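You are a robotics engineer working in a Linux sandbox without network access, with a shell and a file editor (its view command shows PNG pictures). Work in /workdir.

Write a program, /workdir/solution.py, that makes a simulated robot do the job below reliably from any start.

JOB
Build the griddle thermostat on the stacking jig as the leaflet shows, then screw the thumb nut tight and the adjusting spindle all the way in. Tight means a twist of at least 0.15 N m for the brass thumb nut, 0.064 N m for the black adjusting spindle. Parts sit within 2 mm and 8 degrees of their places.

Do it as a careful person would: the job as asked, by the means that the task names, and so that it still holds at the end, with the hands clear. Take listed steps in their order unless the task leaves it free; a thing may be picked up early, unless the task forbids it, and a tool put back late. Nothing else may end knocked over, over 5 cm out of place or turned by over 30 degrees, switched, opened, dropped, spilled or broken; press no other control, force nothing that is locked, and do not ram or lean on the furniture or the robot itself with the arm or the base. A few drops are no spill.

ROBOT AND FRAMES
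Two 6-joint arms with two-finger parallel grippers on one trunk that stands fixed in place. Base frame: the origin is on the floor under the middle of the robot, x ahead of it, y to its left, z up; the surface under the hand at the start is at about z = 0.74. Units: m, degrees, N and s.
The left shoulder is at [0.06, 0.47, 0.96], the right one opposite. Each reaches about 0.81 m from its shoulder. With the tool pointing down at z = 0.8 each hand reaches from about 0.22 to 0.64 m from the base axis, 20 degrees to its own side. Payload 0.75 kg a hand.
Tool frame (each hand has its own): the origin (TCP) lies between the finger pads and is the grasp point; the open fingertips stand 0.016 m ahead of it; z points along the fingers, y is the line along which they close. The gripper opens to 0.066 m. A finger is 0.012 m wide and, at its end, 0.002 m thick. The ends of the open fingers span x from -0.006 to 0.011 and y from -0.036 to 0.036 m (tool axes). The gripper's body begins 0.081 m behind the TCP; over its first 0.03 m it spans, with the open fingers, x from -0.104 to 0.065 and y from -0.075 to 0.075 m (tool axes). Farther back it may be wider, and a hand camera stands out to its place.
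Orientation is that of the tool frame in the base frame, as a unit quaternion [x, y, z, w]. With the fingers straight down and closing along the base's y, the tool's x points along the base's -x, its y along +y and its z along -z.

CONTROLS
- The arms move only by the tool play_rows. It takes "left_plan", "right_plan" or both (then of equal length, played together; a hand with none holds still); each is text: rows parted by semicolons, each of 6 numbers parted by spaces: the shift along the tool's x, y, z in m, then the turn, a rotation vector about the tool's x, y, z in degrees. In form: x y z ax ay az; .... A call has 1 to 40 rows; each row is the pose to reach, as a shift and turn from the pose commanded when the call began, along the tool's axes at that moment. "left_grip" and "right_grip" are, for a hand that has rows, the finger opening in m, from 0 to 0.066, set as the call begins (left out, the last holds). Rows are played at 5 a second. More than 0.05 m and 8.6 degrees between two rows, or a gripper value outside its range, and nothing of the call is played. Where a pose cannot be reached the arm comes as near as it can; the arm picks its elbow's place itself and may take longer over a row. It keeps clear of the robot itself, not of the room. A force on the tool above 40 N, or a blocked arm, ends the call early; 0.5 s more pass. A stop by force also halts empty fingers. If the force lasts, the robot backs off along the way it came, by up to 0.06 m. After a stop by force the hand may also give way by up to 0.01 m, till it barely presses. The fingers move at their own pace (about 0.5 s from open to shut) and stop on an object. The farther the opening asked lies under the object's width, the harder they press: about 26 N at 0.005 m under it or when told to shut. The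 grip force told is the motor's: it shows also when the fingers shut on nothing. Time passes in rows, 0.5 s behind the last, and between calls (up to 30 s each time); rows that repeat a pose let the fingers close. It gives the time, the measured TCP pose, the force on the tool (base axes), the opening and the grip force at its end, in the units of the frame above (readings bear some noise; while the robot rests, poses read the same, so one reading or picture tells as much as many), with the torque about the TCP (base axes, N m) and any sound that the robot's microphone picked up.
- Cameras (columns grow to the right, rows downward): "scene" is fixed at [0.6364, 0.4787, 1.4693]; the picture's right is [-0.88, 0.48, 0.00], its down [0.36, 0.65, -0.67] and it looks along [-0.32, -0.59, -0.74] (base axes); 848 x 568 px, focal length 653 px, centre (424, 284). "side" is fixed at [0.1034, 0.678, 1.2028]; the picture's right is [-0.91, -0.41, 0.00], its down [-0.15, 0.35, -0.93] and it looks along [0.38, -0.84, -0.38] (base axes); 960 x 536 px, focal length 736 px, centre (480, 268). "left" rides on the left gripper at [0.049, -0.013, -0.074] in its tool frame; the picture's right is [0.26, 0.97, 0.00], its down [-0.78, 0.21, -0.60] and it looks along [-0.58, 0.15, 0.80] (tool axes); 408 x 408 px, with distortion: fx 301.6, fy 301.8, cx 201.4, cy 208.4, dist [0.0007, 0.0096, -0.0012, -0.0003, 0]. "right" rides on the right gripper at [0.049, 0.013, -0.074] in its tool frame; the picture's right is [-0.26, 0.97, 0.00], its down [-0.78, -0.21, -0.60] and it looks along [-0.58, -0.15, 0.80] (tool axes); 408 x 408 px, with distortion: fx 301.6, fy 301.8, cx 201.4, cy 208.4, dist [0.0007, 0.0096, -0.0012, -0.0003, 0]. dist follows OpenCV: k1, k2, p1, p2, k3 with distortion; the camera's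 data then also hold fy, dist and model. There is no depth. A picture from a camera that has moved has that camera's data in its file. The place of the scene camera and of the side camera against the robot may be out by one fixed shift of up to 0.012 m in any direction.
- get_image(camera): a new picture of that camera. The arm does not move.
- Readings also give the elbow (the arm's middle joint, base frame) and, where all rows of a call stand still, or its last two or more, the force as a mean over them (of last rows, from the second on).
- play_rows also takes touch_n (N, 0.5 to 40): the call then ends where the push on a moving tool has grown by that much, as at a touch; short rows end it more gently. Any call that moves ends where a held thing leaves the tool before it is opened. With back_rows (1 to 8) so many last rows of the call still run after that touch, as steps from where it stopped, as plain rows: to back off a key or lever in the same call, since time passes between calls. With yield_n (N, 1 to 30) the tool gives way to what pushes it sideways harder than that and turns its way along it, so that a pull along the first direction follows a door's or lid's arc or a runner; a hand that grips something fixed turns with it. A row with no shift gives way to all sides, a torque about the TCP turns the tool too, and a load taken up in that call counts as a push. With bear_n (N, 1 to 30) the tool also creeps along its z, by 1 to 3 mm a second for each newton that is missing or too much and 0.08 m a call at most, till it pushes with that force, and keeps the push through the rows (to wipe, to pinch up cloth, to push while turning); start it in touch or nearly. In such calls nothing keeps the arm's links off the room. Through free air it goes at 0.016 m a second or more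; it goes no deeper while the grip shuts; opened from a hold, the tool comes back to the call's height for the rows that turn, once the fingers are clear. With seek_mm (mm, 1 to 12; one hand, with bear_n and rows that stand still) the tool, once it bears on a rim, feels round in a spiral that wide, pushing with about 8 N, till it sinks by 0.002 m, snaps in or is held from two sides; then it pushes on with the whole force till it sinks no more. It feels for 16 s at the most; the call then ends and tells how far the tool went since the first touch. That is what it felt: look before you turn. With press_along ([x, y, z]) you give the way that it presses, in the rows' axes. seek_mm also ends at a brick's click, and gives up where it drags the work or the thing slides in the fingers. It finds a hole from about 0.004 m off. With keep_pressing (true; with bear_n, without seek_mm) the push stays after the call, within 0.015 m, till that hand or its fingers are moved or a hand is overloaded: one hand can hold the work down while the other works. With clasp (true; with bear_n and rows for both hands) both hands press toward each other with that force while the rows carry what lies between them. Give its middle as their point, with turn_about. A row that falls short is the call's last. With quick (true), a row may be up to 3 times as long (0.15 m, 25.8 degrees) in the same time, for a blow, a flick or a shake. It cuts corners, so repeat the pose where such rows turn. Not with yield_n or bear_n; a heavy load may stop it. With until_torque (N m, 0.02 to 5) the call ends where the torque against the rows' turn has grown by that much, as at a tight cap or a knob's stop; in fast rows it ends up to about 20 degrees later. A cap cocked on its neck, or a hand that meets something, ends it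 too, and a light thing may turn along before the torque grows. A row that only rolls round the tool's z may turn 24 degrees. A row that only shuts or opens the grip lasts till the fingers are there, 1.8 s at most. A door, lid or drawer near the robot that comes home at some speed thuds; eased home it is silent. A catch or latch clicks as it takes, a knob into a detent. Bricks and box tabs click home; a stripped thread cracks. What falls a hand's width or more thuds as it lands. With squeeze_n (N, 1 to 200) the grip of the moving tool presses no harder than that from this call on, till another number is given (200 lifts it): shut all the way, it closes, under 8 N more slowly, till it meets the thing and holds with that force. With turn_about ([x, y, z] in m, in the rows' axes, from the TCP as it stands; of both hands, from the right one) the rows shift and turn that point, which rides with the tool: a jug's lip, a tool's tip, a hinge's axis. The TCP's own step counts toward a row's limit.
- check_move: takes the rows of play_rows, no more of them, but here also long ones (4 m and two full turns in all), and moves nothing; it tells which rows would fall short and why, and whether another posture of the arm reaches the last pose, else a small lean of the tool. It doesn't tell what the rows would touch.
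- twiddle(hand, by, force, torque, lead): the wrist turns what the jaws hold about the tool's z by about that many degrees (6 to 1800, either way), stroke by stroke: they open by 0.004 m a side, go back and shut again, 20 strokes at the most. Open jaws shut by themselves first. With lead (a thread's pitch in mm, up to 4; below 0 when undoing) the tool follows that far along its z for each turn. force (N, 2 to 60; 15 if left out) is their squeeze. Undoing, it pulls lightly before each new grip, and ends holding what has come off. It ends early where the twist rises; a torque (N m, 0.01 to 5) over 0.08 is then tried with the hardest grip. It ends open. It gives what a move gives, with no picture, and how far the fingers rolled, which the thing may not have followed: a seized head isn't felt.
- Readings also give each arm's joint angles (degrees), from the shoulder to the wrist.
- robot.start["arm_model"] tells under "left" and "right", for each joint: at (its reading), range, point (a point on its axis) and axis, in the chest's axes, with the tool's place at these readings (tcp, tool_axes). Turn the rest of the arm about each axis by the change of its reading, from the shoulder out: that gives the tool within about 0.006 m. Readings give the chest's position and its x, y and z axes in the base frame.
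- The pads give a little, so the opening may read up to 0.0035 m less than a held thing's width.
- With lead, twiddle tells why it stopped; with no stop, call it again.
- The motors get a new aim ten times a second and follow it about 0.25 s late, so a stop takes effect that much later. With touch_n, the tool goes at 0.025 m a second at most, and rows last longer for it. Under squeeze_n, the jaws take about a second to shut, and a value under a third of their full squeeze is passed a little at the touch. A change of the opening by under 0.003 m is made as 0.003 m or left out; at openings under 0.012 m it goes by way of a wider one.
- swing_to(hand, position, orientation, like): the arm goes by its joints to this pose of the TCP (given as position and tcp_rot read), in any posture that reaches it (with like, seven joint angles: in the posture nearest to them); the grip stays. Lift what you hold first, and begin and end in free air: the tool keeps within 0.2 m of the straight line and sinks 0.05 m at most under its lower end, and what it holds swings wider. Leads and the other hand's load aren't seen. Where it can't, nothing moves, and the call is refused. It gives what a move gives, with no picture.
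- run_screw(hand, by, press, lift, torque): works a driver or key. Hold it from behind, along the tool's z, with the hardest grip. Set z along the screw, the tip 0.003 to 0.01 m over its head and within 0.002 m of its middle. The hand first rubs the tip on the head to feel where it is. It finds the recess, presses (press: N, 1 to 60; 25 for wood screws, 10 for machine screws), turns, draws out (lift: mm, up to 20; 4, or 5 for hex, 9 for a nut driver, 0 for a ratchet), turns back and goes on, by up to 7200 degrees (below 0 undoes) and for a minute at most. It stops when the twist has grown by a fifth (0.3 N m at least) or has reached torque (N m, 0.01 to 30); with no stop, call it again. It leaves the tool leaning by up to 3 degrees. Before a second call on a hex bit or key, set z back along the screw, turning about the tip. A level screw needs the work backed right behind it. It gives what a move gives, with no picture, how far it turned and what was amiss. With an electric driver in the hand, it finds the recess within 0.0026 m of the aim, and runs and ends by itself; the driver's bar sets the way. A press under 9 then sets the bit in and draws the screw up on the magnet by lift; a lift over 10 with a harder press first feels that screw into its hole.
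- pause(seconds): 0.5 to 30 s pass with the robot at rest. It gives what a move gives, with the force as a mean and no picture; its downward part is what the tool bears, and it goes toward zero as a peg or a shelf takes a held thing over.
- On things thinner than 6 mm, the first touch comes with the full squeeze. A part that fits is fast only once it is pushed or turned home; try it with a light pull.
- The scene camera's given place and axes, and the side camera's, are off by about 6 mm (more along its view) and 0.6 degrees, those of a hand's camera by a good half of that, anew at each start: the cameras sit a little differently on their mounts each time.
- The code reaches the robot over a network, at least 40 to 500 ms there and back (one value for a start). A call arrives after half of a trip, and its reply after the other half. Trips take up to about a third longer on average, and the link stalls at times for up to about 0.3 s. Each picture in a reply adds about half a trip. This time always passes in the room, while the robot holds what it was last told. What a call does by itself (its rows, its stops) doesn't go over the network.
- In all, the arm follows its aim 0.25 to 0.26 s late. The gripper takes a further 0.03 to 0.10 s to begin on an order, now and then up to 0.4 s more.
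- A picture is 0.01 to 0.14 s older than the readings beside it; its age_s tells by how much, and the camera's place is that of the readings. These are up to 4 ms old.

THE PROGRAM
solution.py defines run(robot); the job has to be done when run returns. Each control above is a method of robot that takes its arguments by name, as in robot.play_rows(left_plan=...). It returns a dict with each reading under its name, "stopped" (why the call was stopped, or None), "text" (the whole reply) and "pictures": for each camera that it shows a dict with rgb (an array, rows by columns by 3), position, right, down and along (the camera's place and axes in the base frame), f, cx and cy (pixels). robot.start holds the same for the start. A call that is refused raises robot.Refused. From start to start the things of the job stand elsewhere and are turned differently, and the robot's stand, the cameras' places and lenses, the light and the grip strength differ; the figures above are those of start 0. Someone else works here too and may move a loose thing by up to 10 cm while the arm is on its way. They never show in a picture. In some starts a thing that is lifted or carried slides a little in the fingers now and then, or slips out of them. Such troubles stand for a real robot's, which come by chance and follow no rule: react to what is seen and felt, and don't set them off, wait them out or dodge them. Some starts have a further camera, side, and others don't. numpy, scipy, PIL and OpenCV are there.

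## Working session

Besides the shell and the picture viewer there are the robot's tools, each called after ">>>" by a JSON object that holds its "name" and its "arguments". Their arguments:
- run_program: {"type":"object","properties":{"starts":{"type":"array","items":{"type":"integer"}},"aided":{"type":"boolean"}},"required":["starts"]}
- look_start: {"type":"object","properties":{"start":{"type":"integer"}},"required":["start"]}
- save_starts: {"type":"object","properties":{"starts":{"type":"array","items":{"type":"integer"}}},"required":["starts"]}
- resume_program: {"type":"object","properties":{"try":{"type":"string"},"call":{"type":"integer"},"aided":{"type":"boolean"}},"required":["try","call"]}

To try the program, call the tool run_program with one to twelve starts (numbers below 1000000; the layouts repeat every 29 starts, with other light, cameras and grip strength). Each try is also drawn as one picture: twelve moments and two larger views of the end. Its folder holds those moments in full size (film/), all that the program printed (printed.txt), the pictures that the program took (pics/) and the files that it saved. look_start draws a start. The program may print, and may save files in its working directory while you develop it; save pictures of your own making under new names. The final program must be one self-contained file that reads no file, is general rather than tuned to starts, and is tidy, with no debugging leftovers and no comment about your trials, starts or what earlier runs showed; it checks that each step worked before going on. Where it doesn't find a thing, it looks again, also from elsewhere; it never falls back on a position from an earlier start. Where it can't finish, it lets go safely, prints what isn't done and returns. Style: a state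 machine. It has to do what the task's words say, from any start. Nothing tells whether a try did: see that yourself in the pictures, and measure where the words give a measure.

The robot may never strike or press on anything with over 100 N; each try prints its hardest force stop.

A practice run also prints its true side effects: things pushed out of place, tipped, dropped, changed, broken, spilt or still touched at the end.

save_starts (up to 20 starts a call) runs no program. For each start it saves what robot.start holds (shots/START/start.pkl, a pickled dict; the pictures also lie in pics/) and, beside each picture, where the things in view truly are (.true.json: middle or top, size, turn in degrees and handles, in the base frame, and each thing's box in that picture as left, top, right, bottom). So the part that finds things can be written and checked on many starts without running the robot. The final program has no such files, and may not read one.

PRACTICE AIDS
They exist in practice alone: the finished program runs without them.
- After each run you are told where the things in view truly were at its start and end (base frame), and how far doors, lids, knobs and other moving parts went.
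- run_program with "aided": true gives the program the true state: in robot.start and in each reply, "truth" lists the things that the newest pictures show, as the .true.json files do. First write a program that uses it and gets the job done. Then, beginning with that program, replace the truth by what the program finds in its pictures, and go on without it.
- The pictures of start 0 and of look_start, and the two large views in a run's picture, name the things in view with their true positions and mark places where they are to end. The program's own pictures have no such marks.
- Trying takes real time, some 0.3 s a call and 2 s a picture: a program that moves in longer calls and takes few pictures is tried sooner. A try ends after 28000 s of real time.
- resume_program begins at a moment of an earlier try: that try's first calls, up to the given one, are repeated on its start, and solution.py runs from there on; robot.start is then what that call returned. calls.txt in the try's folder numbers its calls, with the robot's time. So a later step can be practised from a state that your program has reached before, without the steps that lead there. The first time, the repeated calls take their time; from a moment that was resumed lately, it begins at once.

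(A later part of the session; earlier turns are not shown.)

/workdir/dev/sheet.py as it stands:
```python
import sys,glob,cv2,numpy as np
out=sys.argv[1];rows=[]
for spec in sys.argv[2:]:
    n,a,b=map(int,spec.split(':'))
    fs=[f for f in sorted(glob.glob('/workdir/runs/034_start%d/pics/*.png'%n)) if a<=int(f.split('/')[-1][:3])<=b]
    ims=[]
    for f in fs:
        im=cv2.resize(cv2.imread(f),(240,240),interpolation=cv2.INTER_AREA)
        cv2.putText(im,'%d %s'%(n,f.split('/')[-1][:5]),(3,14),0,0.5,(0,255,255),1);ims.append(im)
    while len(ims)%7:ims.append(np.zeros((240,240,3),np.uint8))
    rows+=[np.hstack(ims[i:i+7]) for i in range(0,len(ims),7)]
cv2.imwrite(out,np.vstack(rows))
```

View /workdir/v/f1.png

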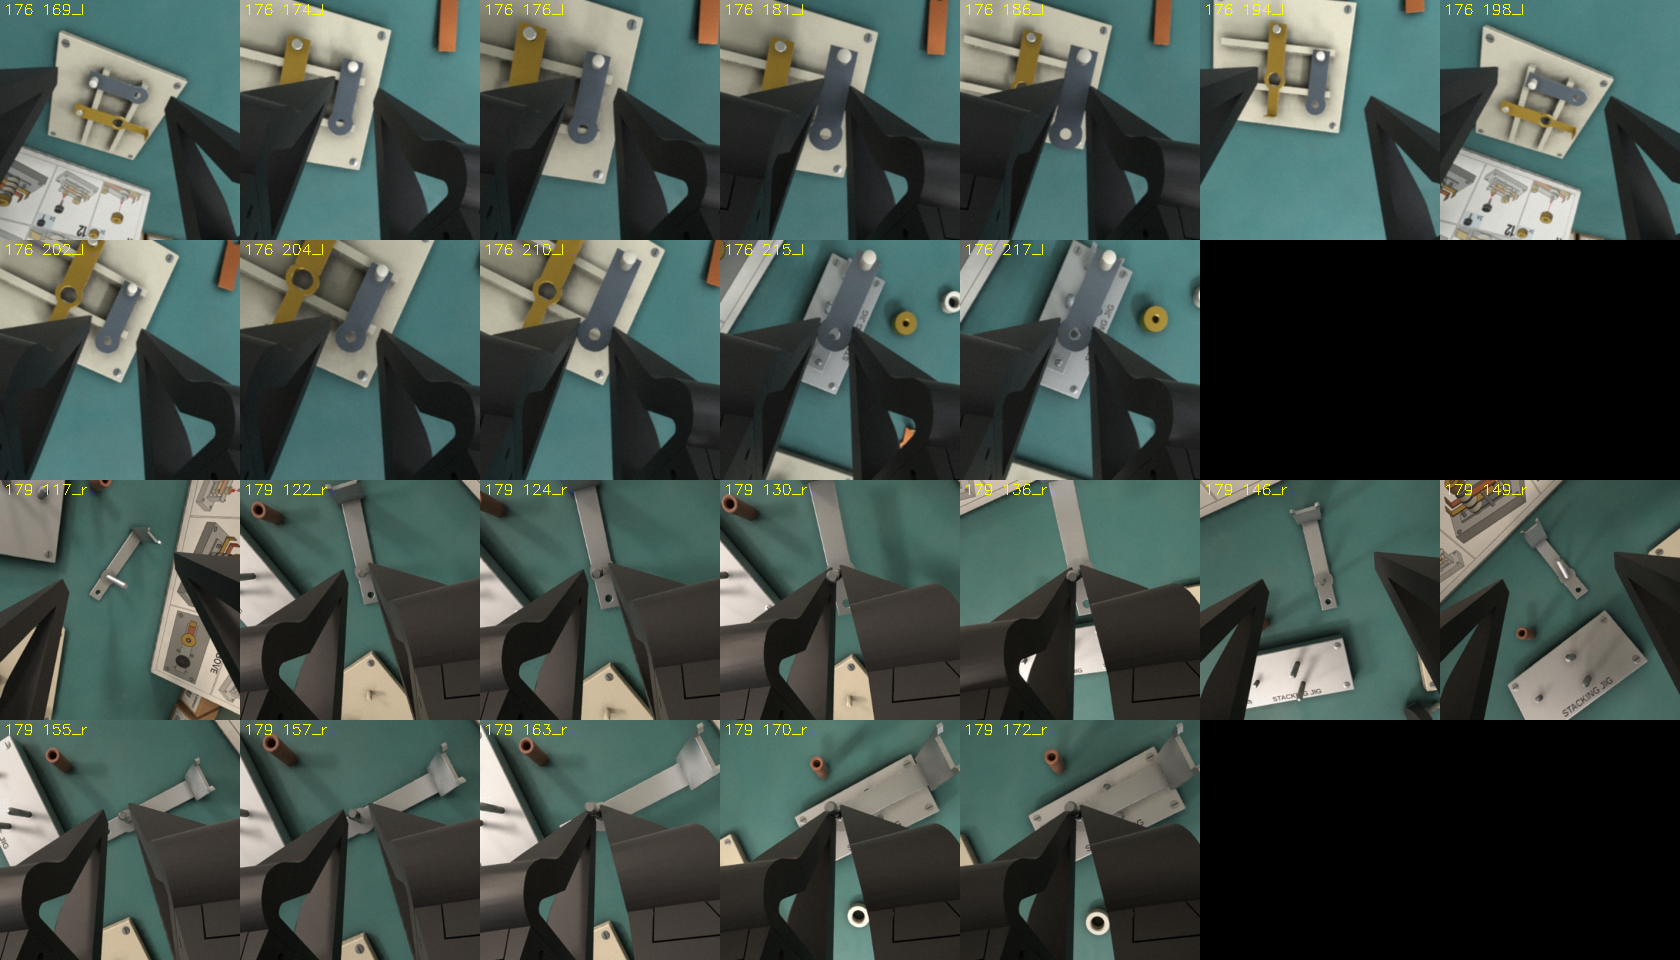

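View /workdir/v/f2.png

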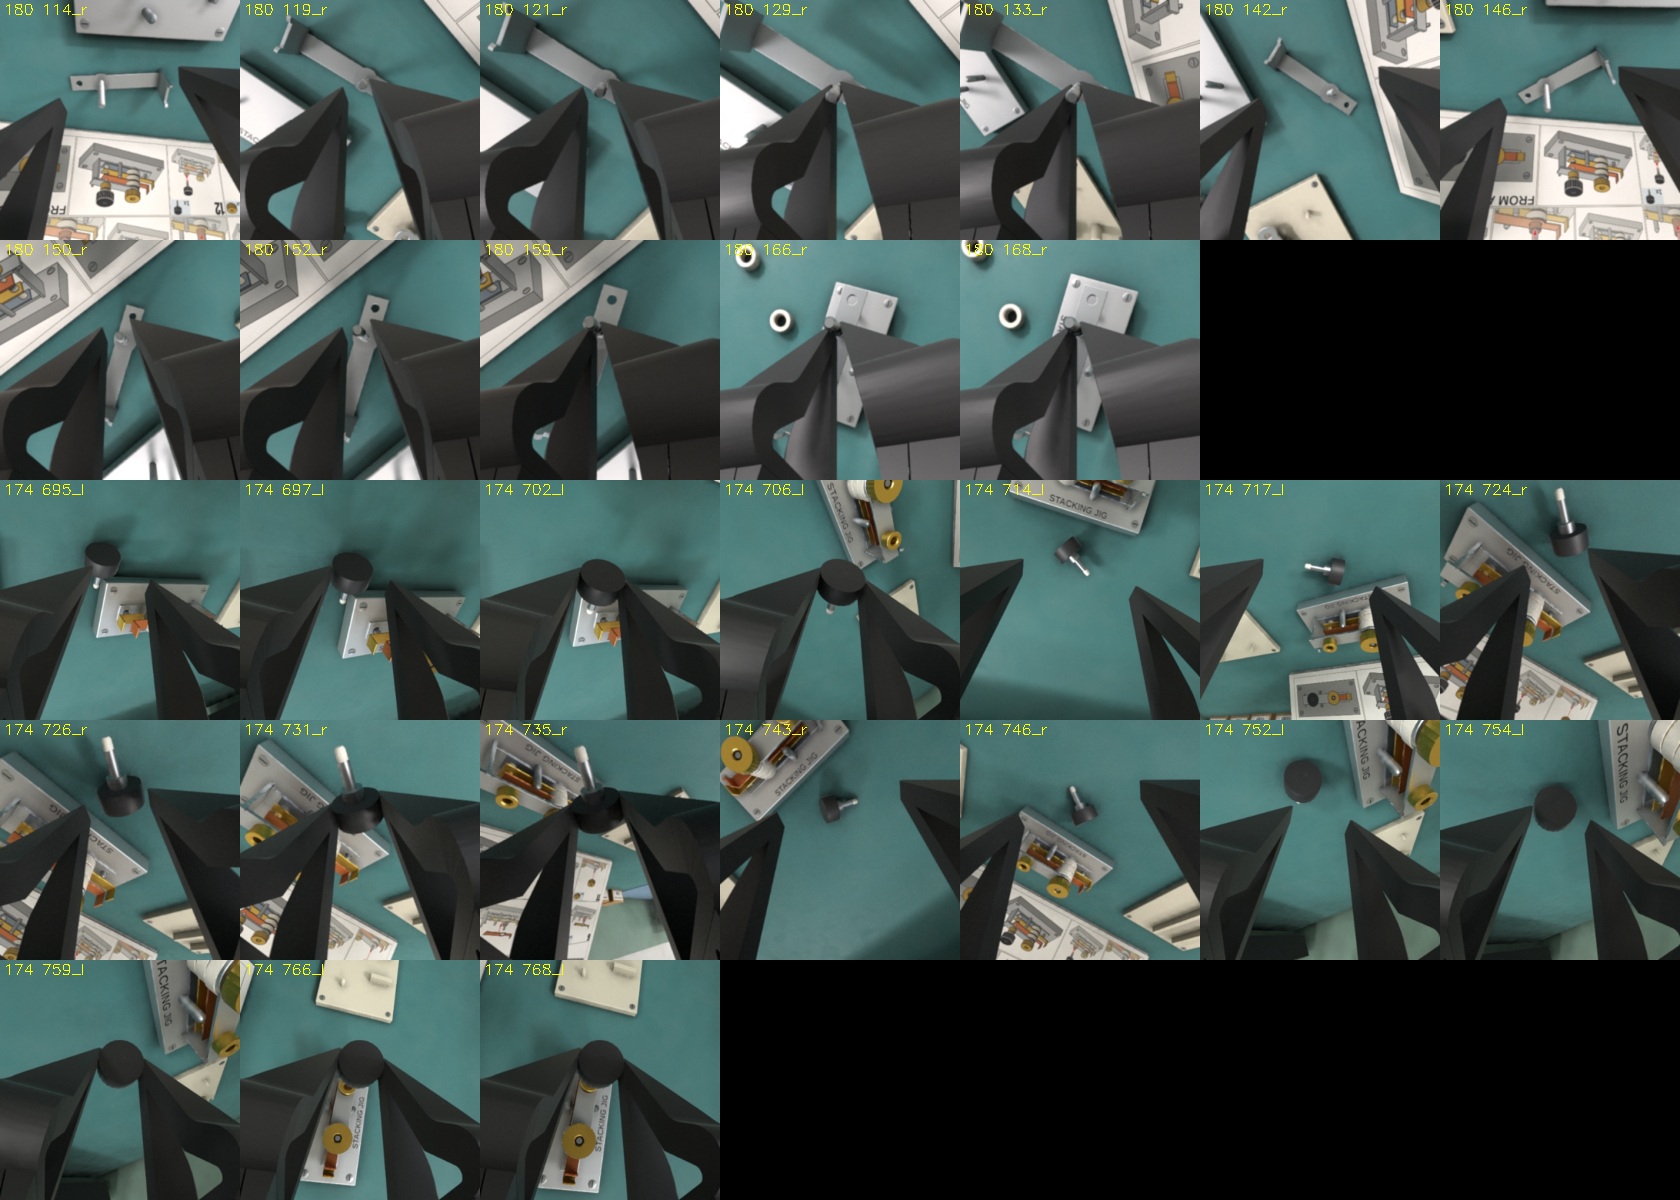

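```bash
cd /workdir && python3 dev/sheet.py v/f3.png 176:344:402 180:341:390 176:448:496 && python3 dev/sheet.py v/f4.png 179:729:844 && sed -n '690,756p' runs/034_start179/calls.txt | awk '{printf "%s:%s:%s ", $1,$2,substr($4,1,4)}'
```

```text
690:1573.8:get_ 691:1579.1:play 692:1580.1:swin 693:1581.5:play 694:1581.8:get_ 695:1584.4:play 696:1584.7:get_ 697:1587.0:play 698:1588.6:play 699:1590.5:play 700:1592.3:play 701:1603.5:play 702:1610.8:play 703:1611.0:get_ 704:1621.5:play 705:1628.7:play 706:1629.0:get_ 707:1631.0:play 708:1633.0:play 709:1633.3:get_ 710:1638.5:play 711:1639.4:swin 712:1639.8:get_ 713:1644.7:play 714:1645.7:swin 715:1647.2:play 716:1647.4:get_ 717:1650.0:play 718:1650.3:get_ 719:1653.0:play 720:1655.0:play 721:1662.6:play 722:1669.6:play 723:1669.9:get_ 724:1681.3:play 725:1688.5:play 726:1688.8:get_ 727:1699.4:play 728:1706.6:play 729:1706.9:get_ 730:1716.9:play 731:1724.2:play 732:1724.5:get_ 733:1736.9:play 734:1744.1:play 735:1744.5:get_ 736:1756.7:play 737:1763.7:play 738:1764.0:get_ 739:1775.2:play 740:1782.5:play 741:1782.8:get_ 742:1793.6:play 743:1800.8:play 744:1801.1:get_ 745:1812.0:play 746:1819.2:play 747:1819.4:get_ 748:1830.6:play 749:1837.6:play 750:1837.9:get_ 751:1849.8:play 752:1857.1:play 753:1857.4:get_ 754:1868.1:play 755:1875.3:play 756:1875.7:get_ 
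```

View /workdir/v/f3.png

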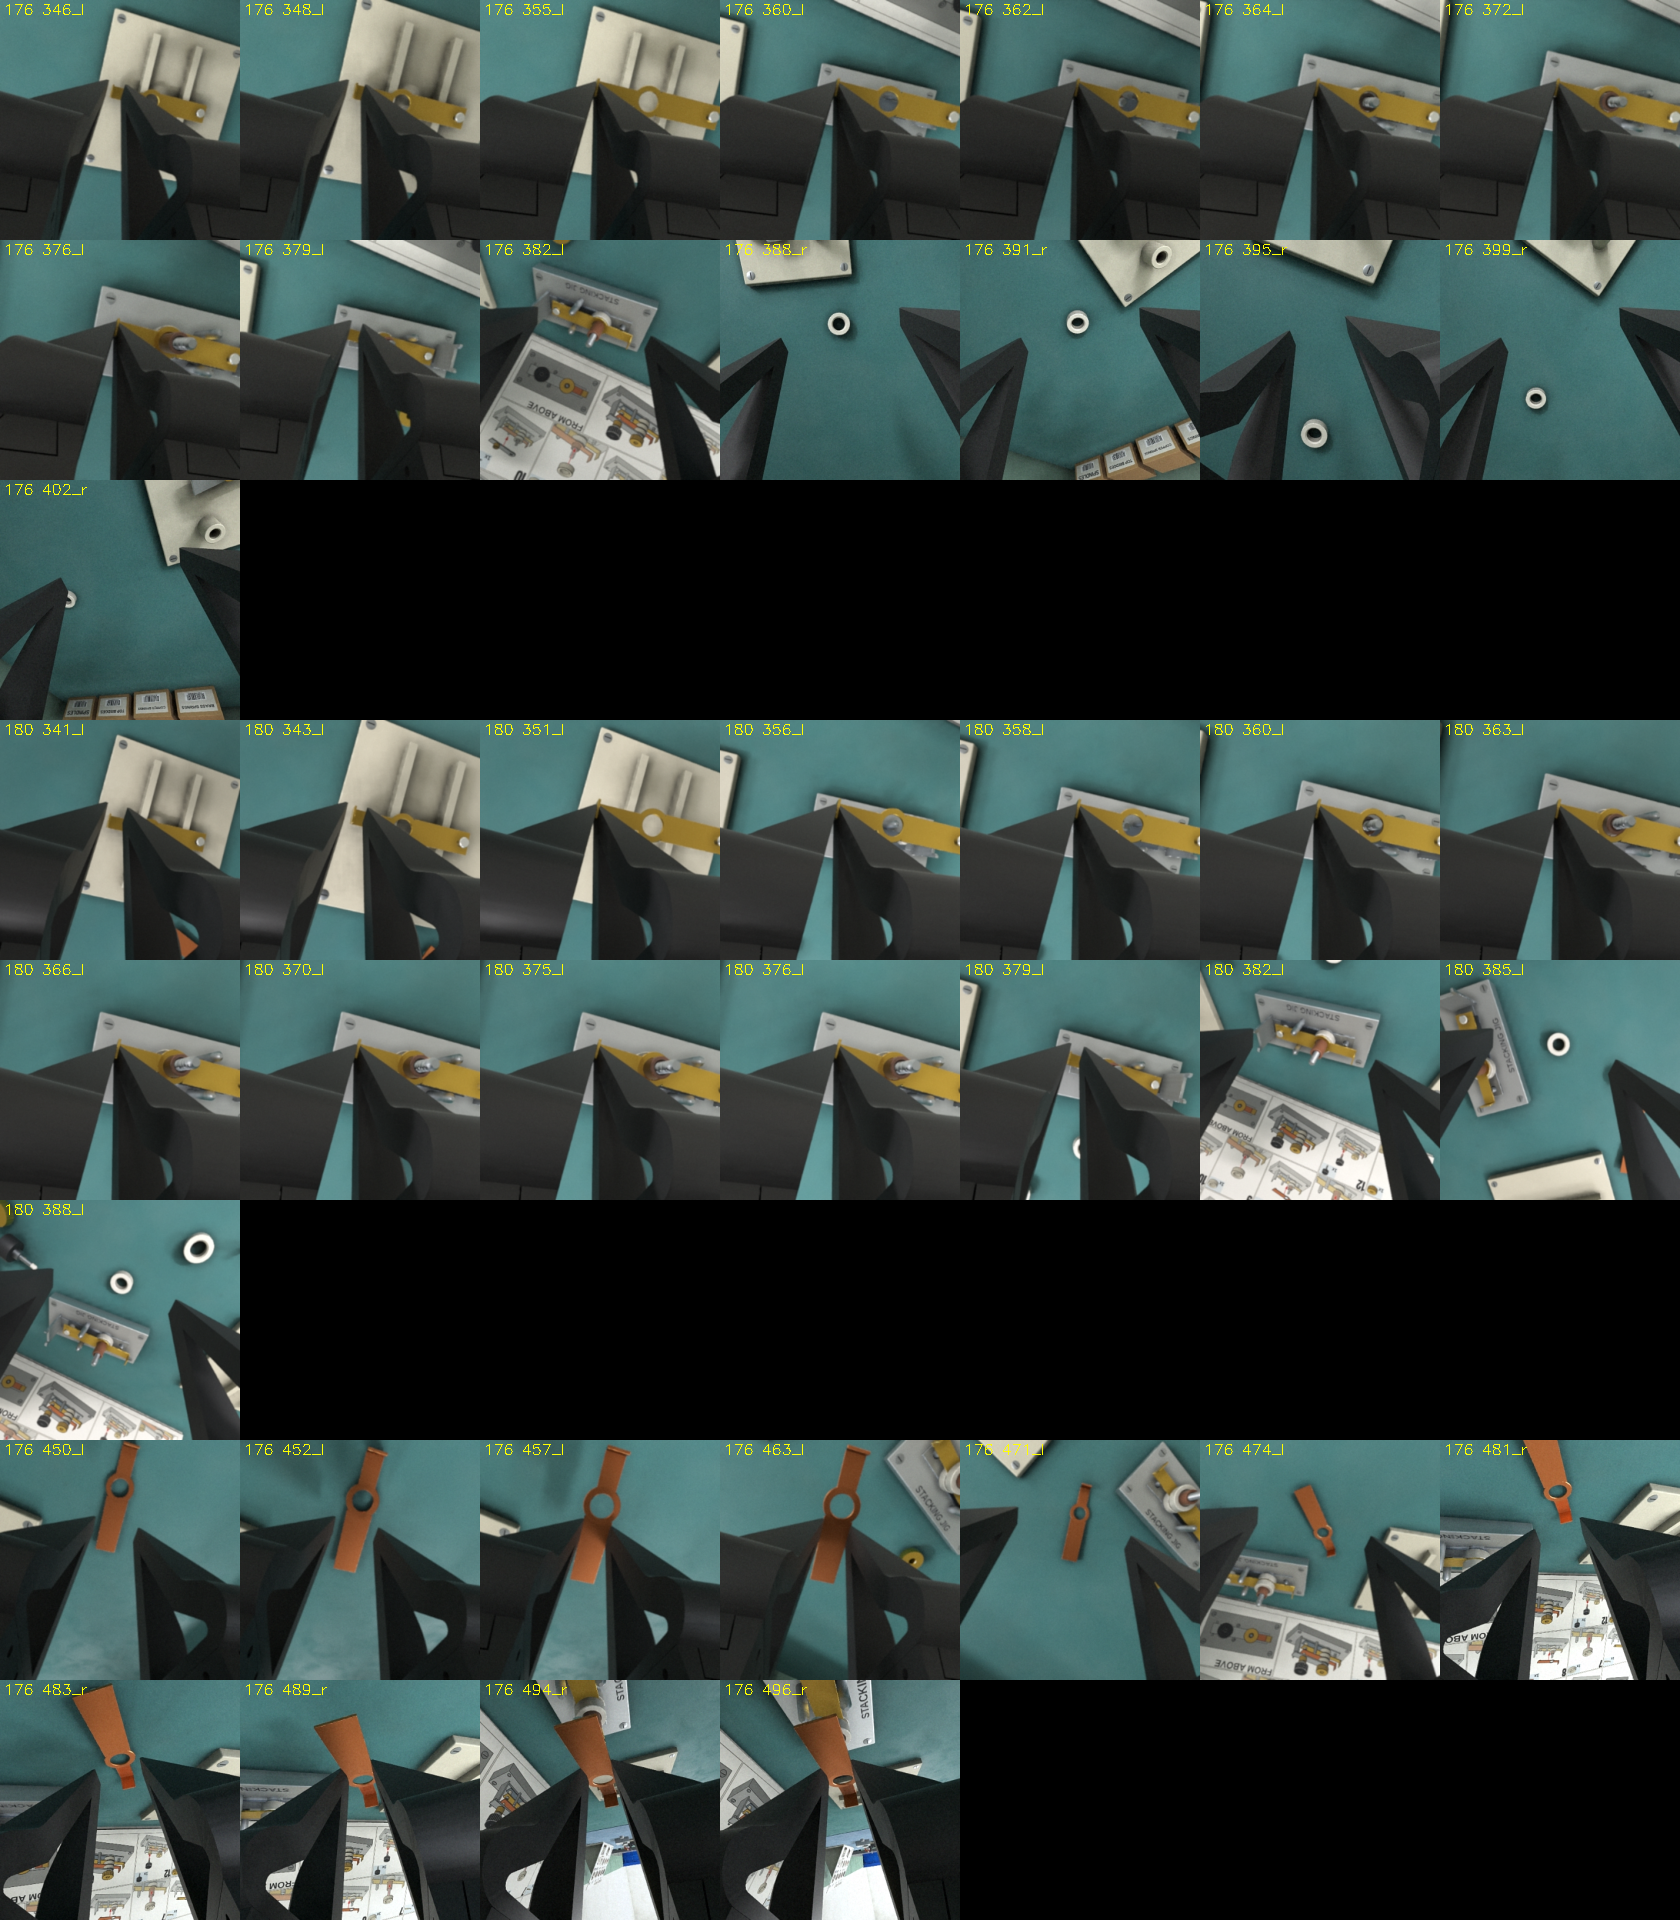

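View /workdir/v/f4.png

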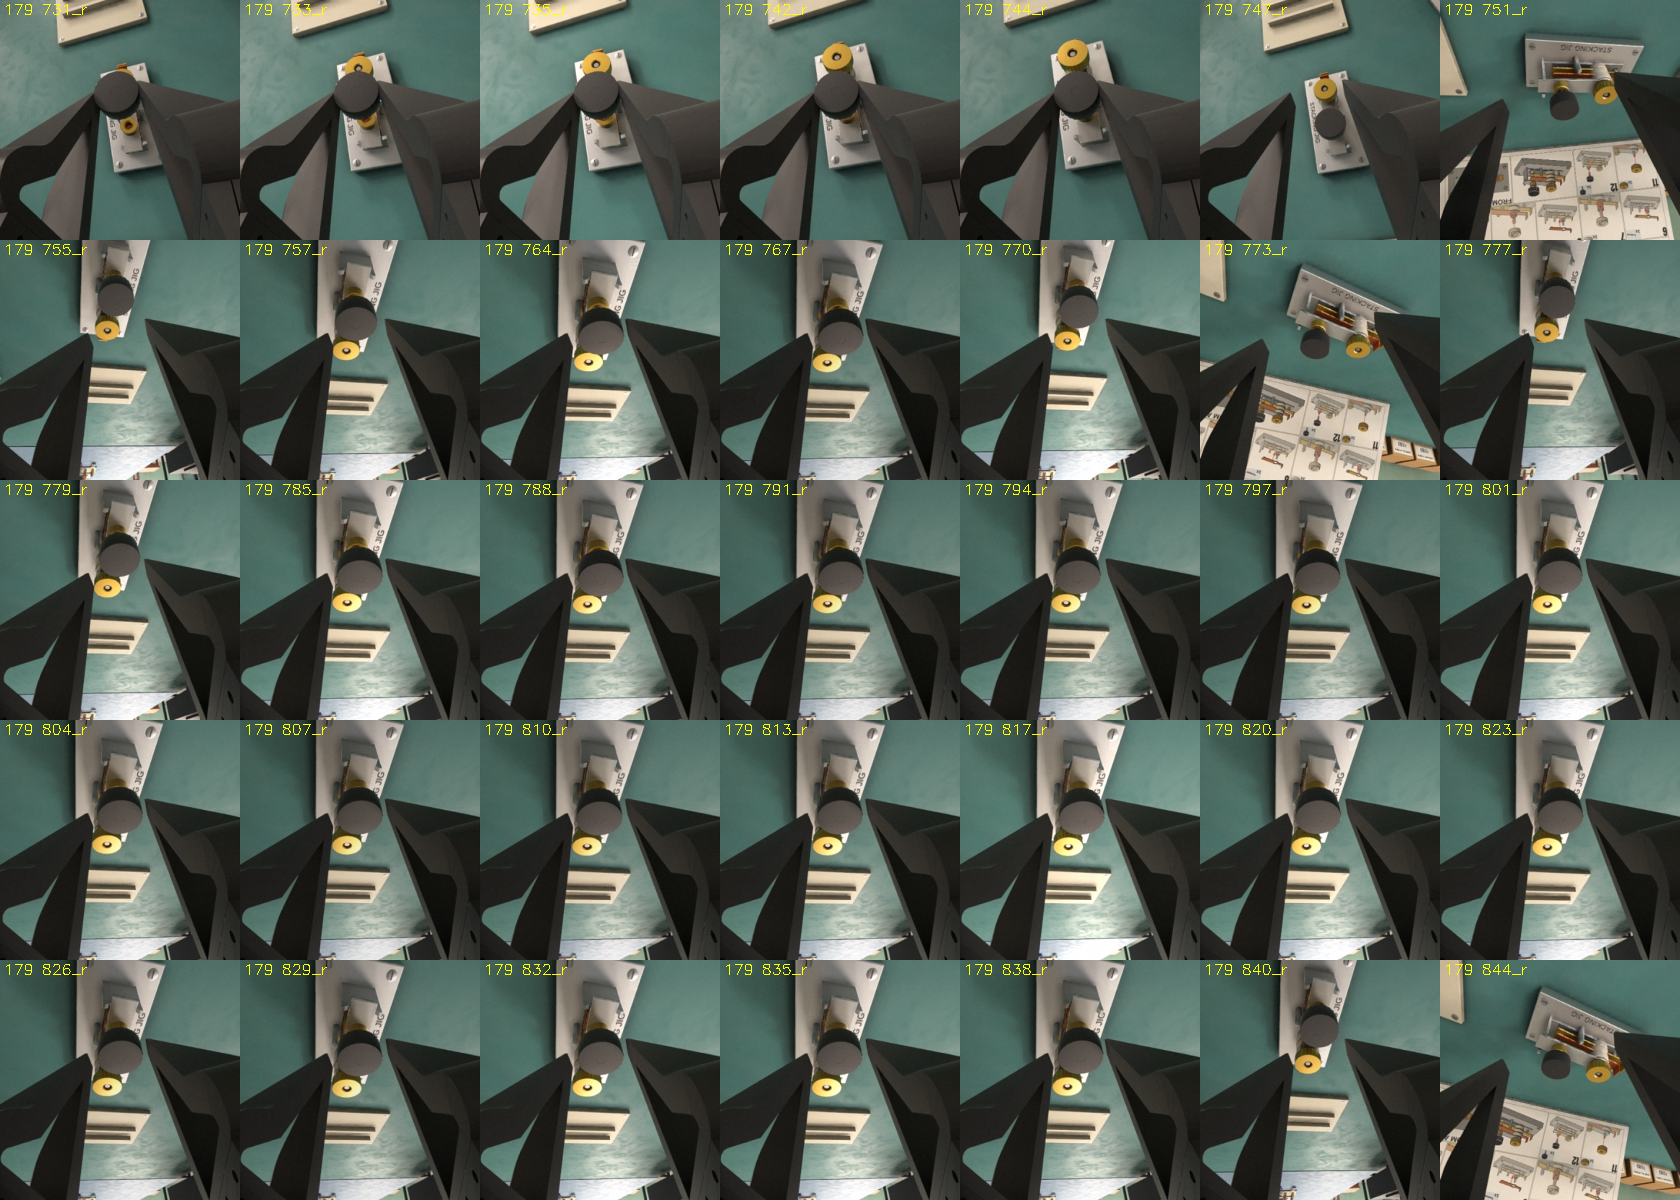

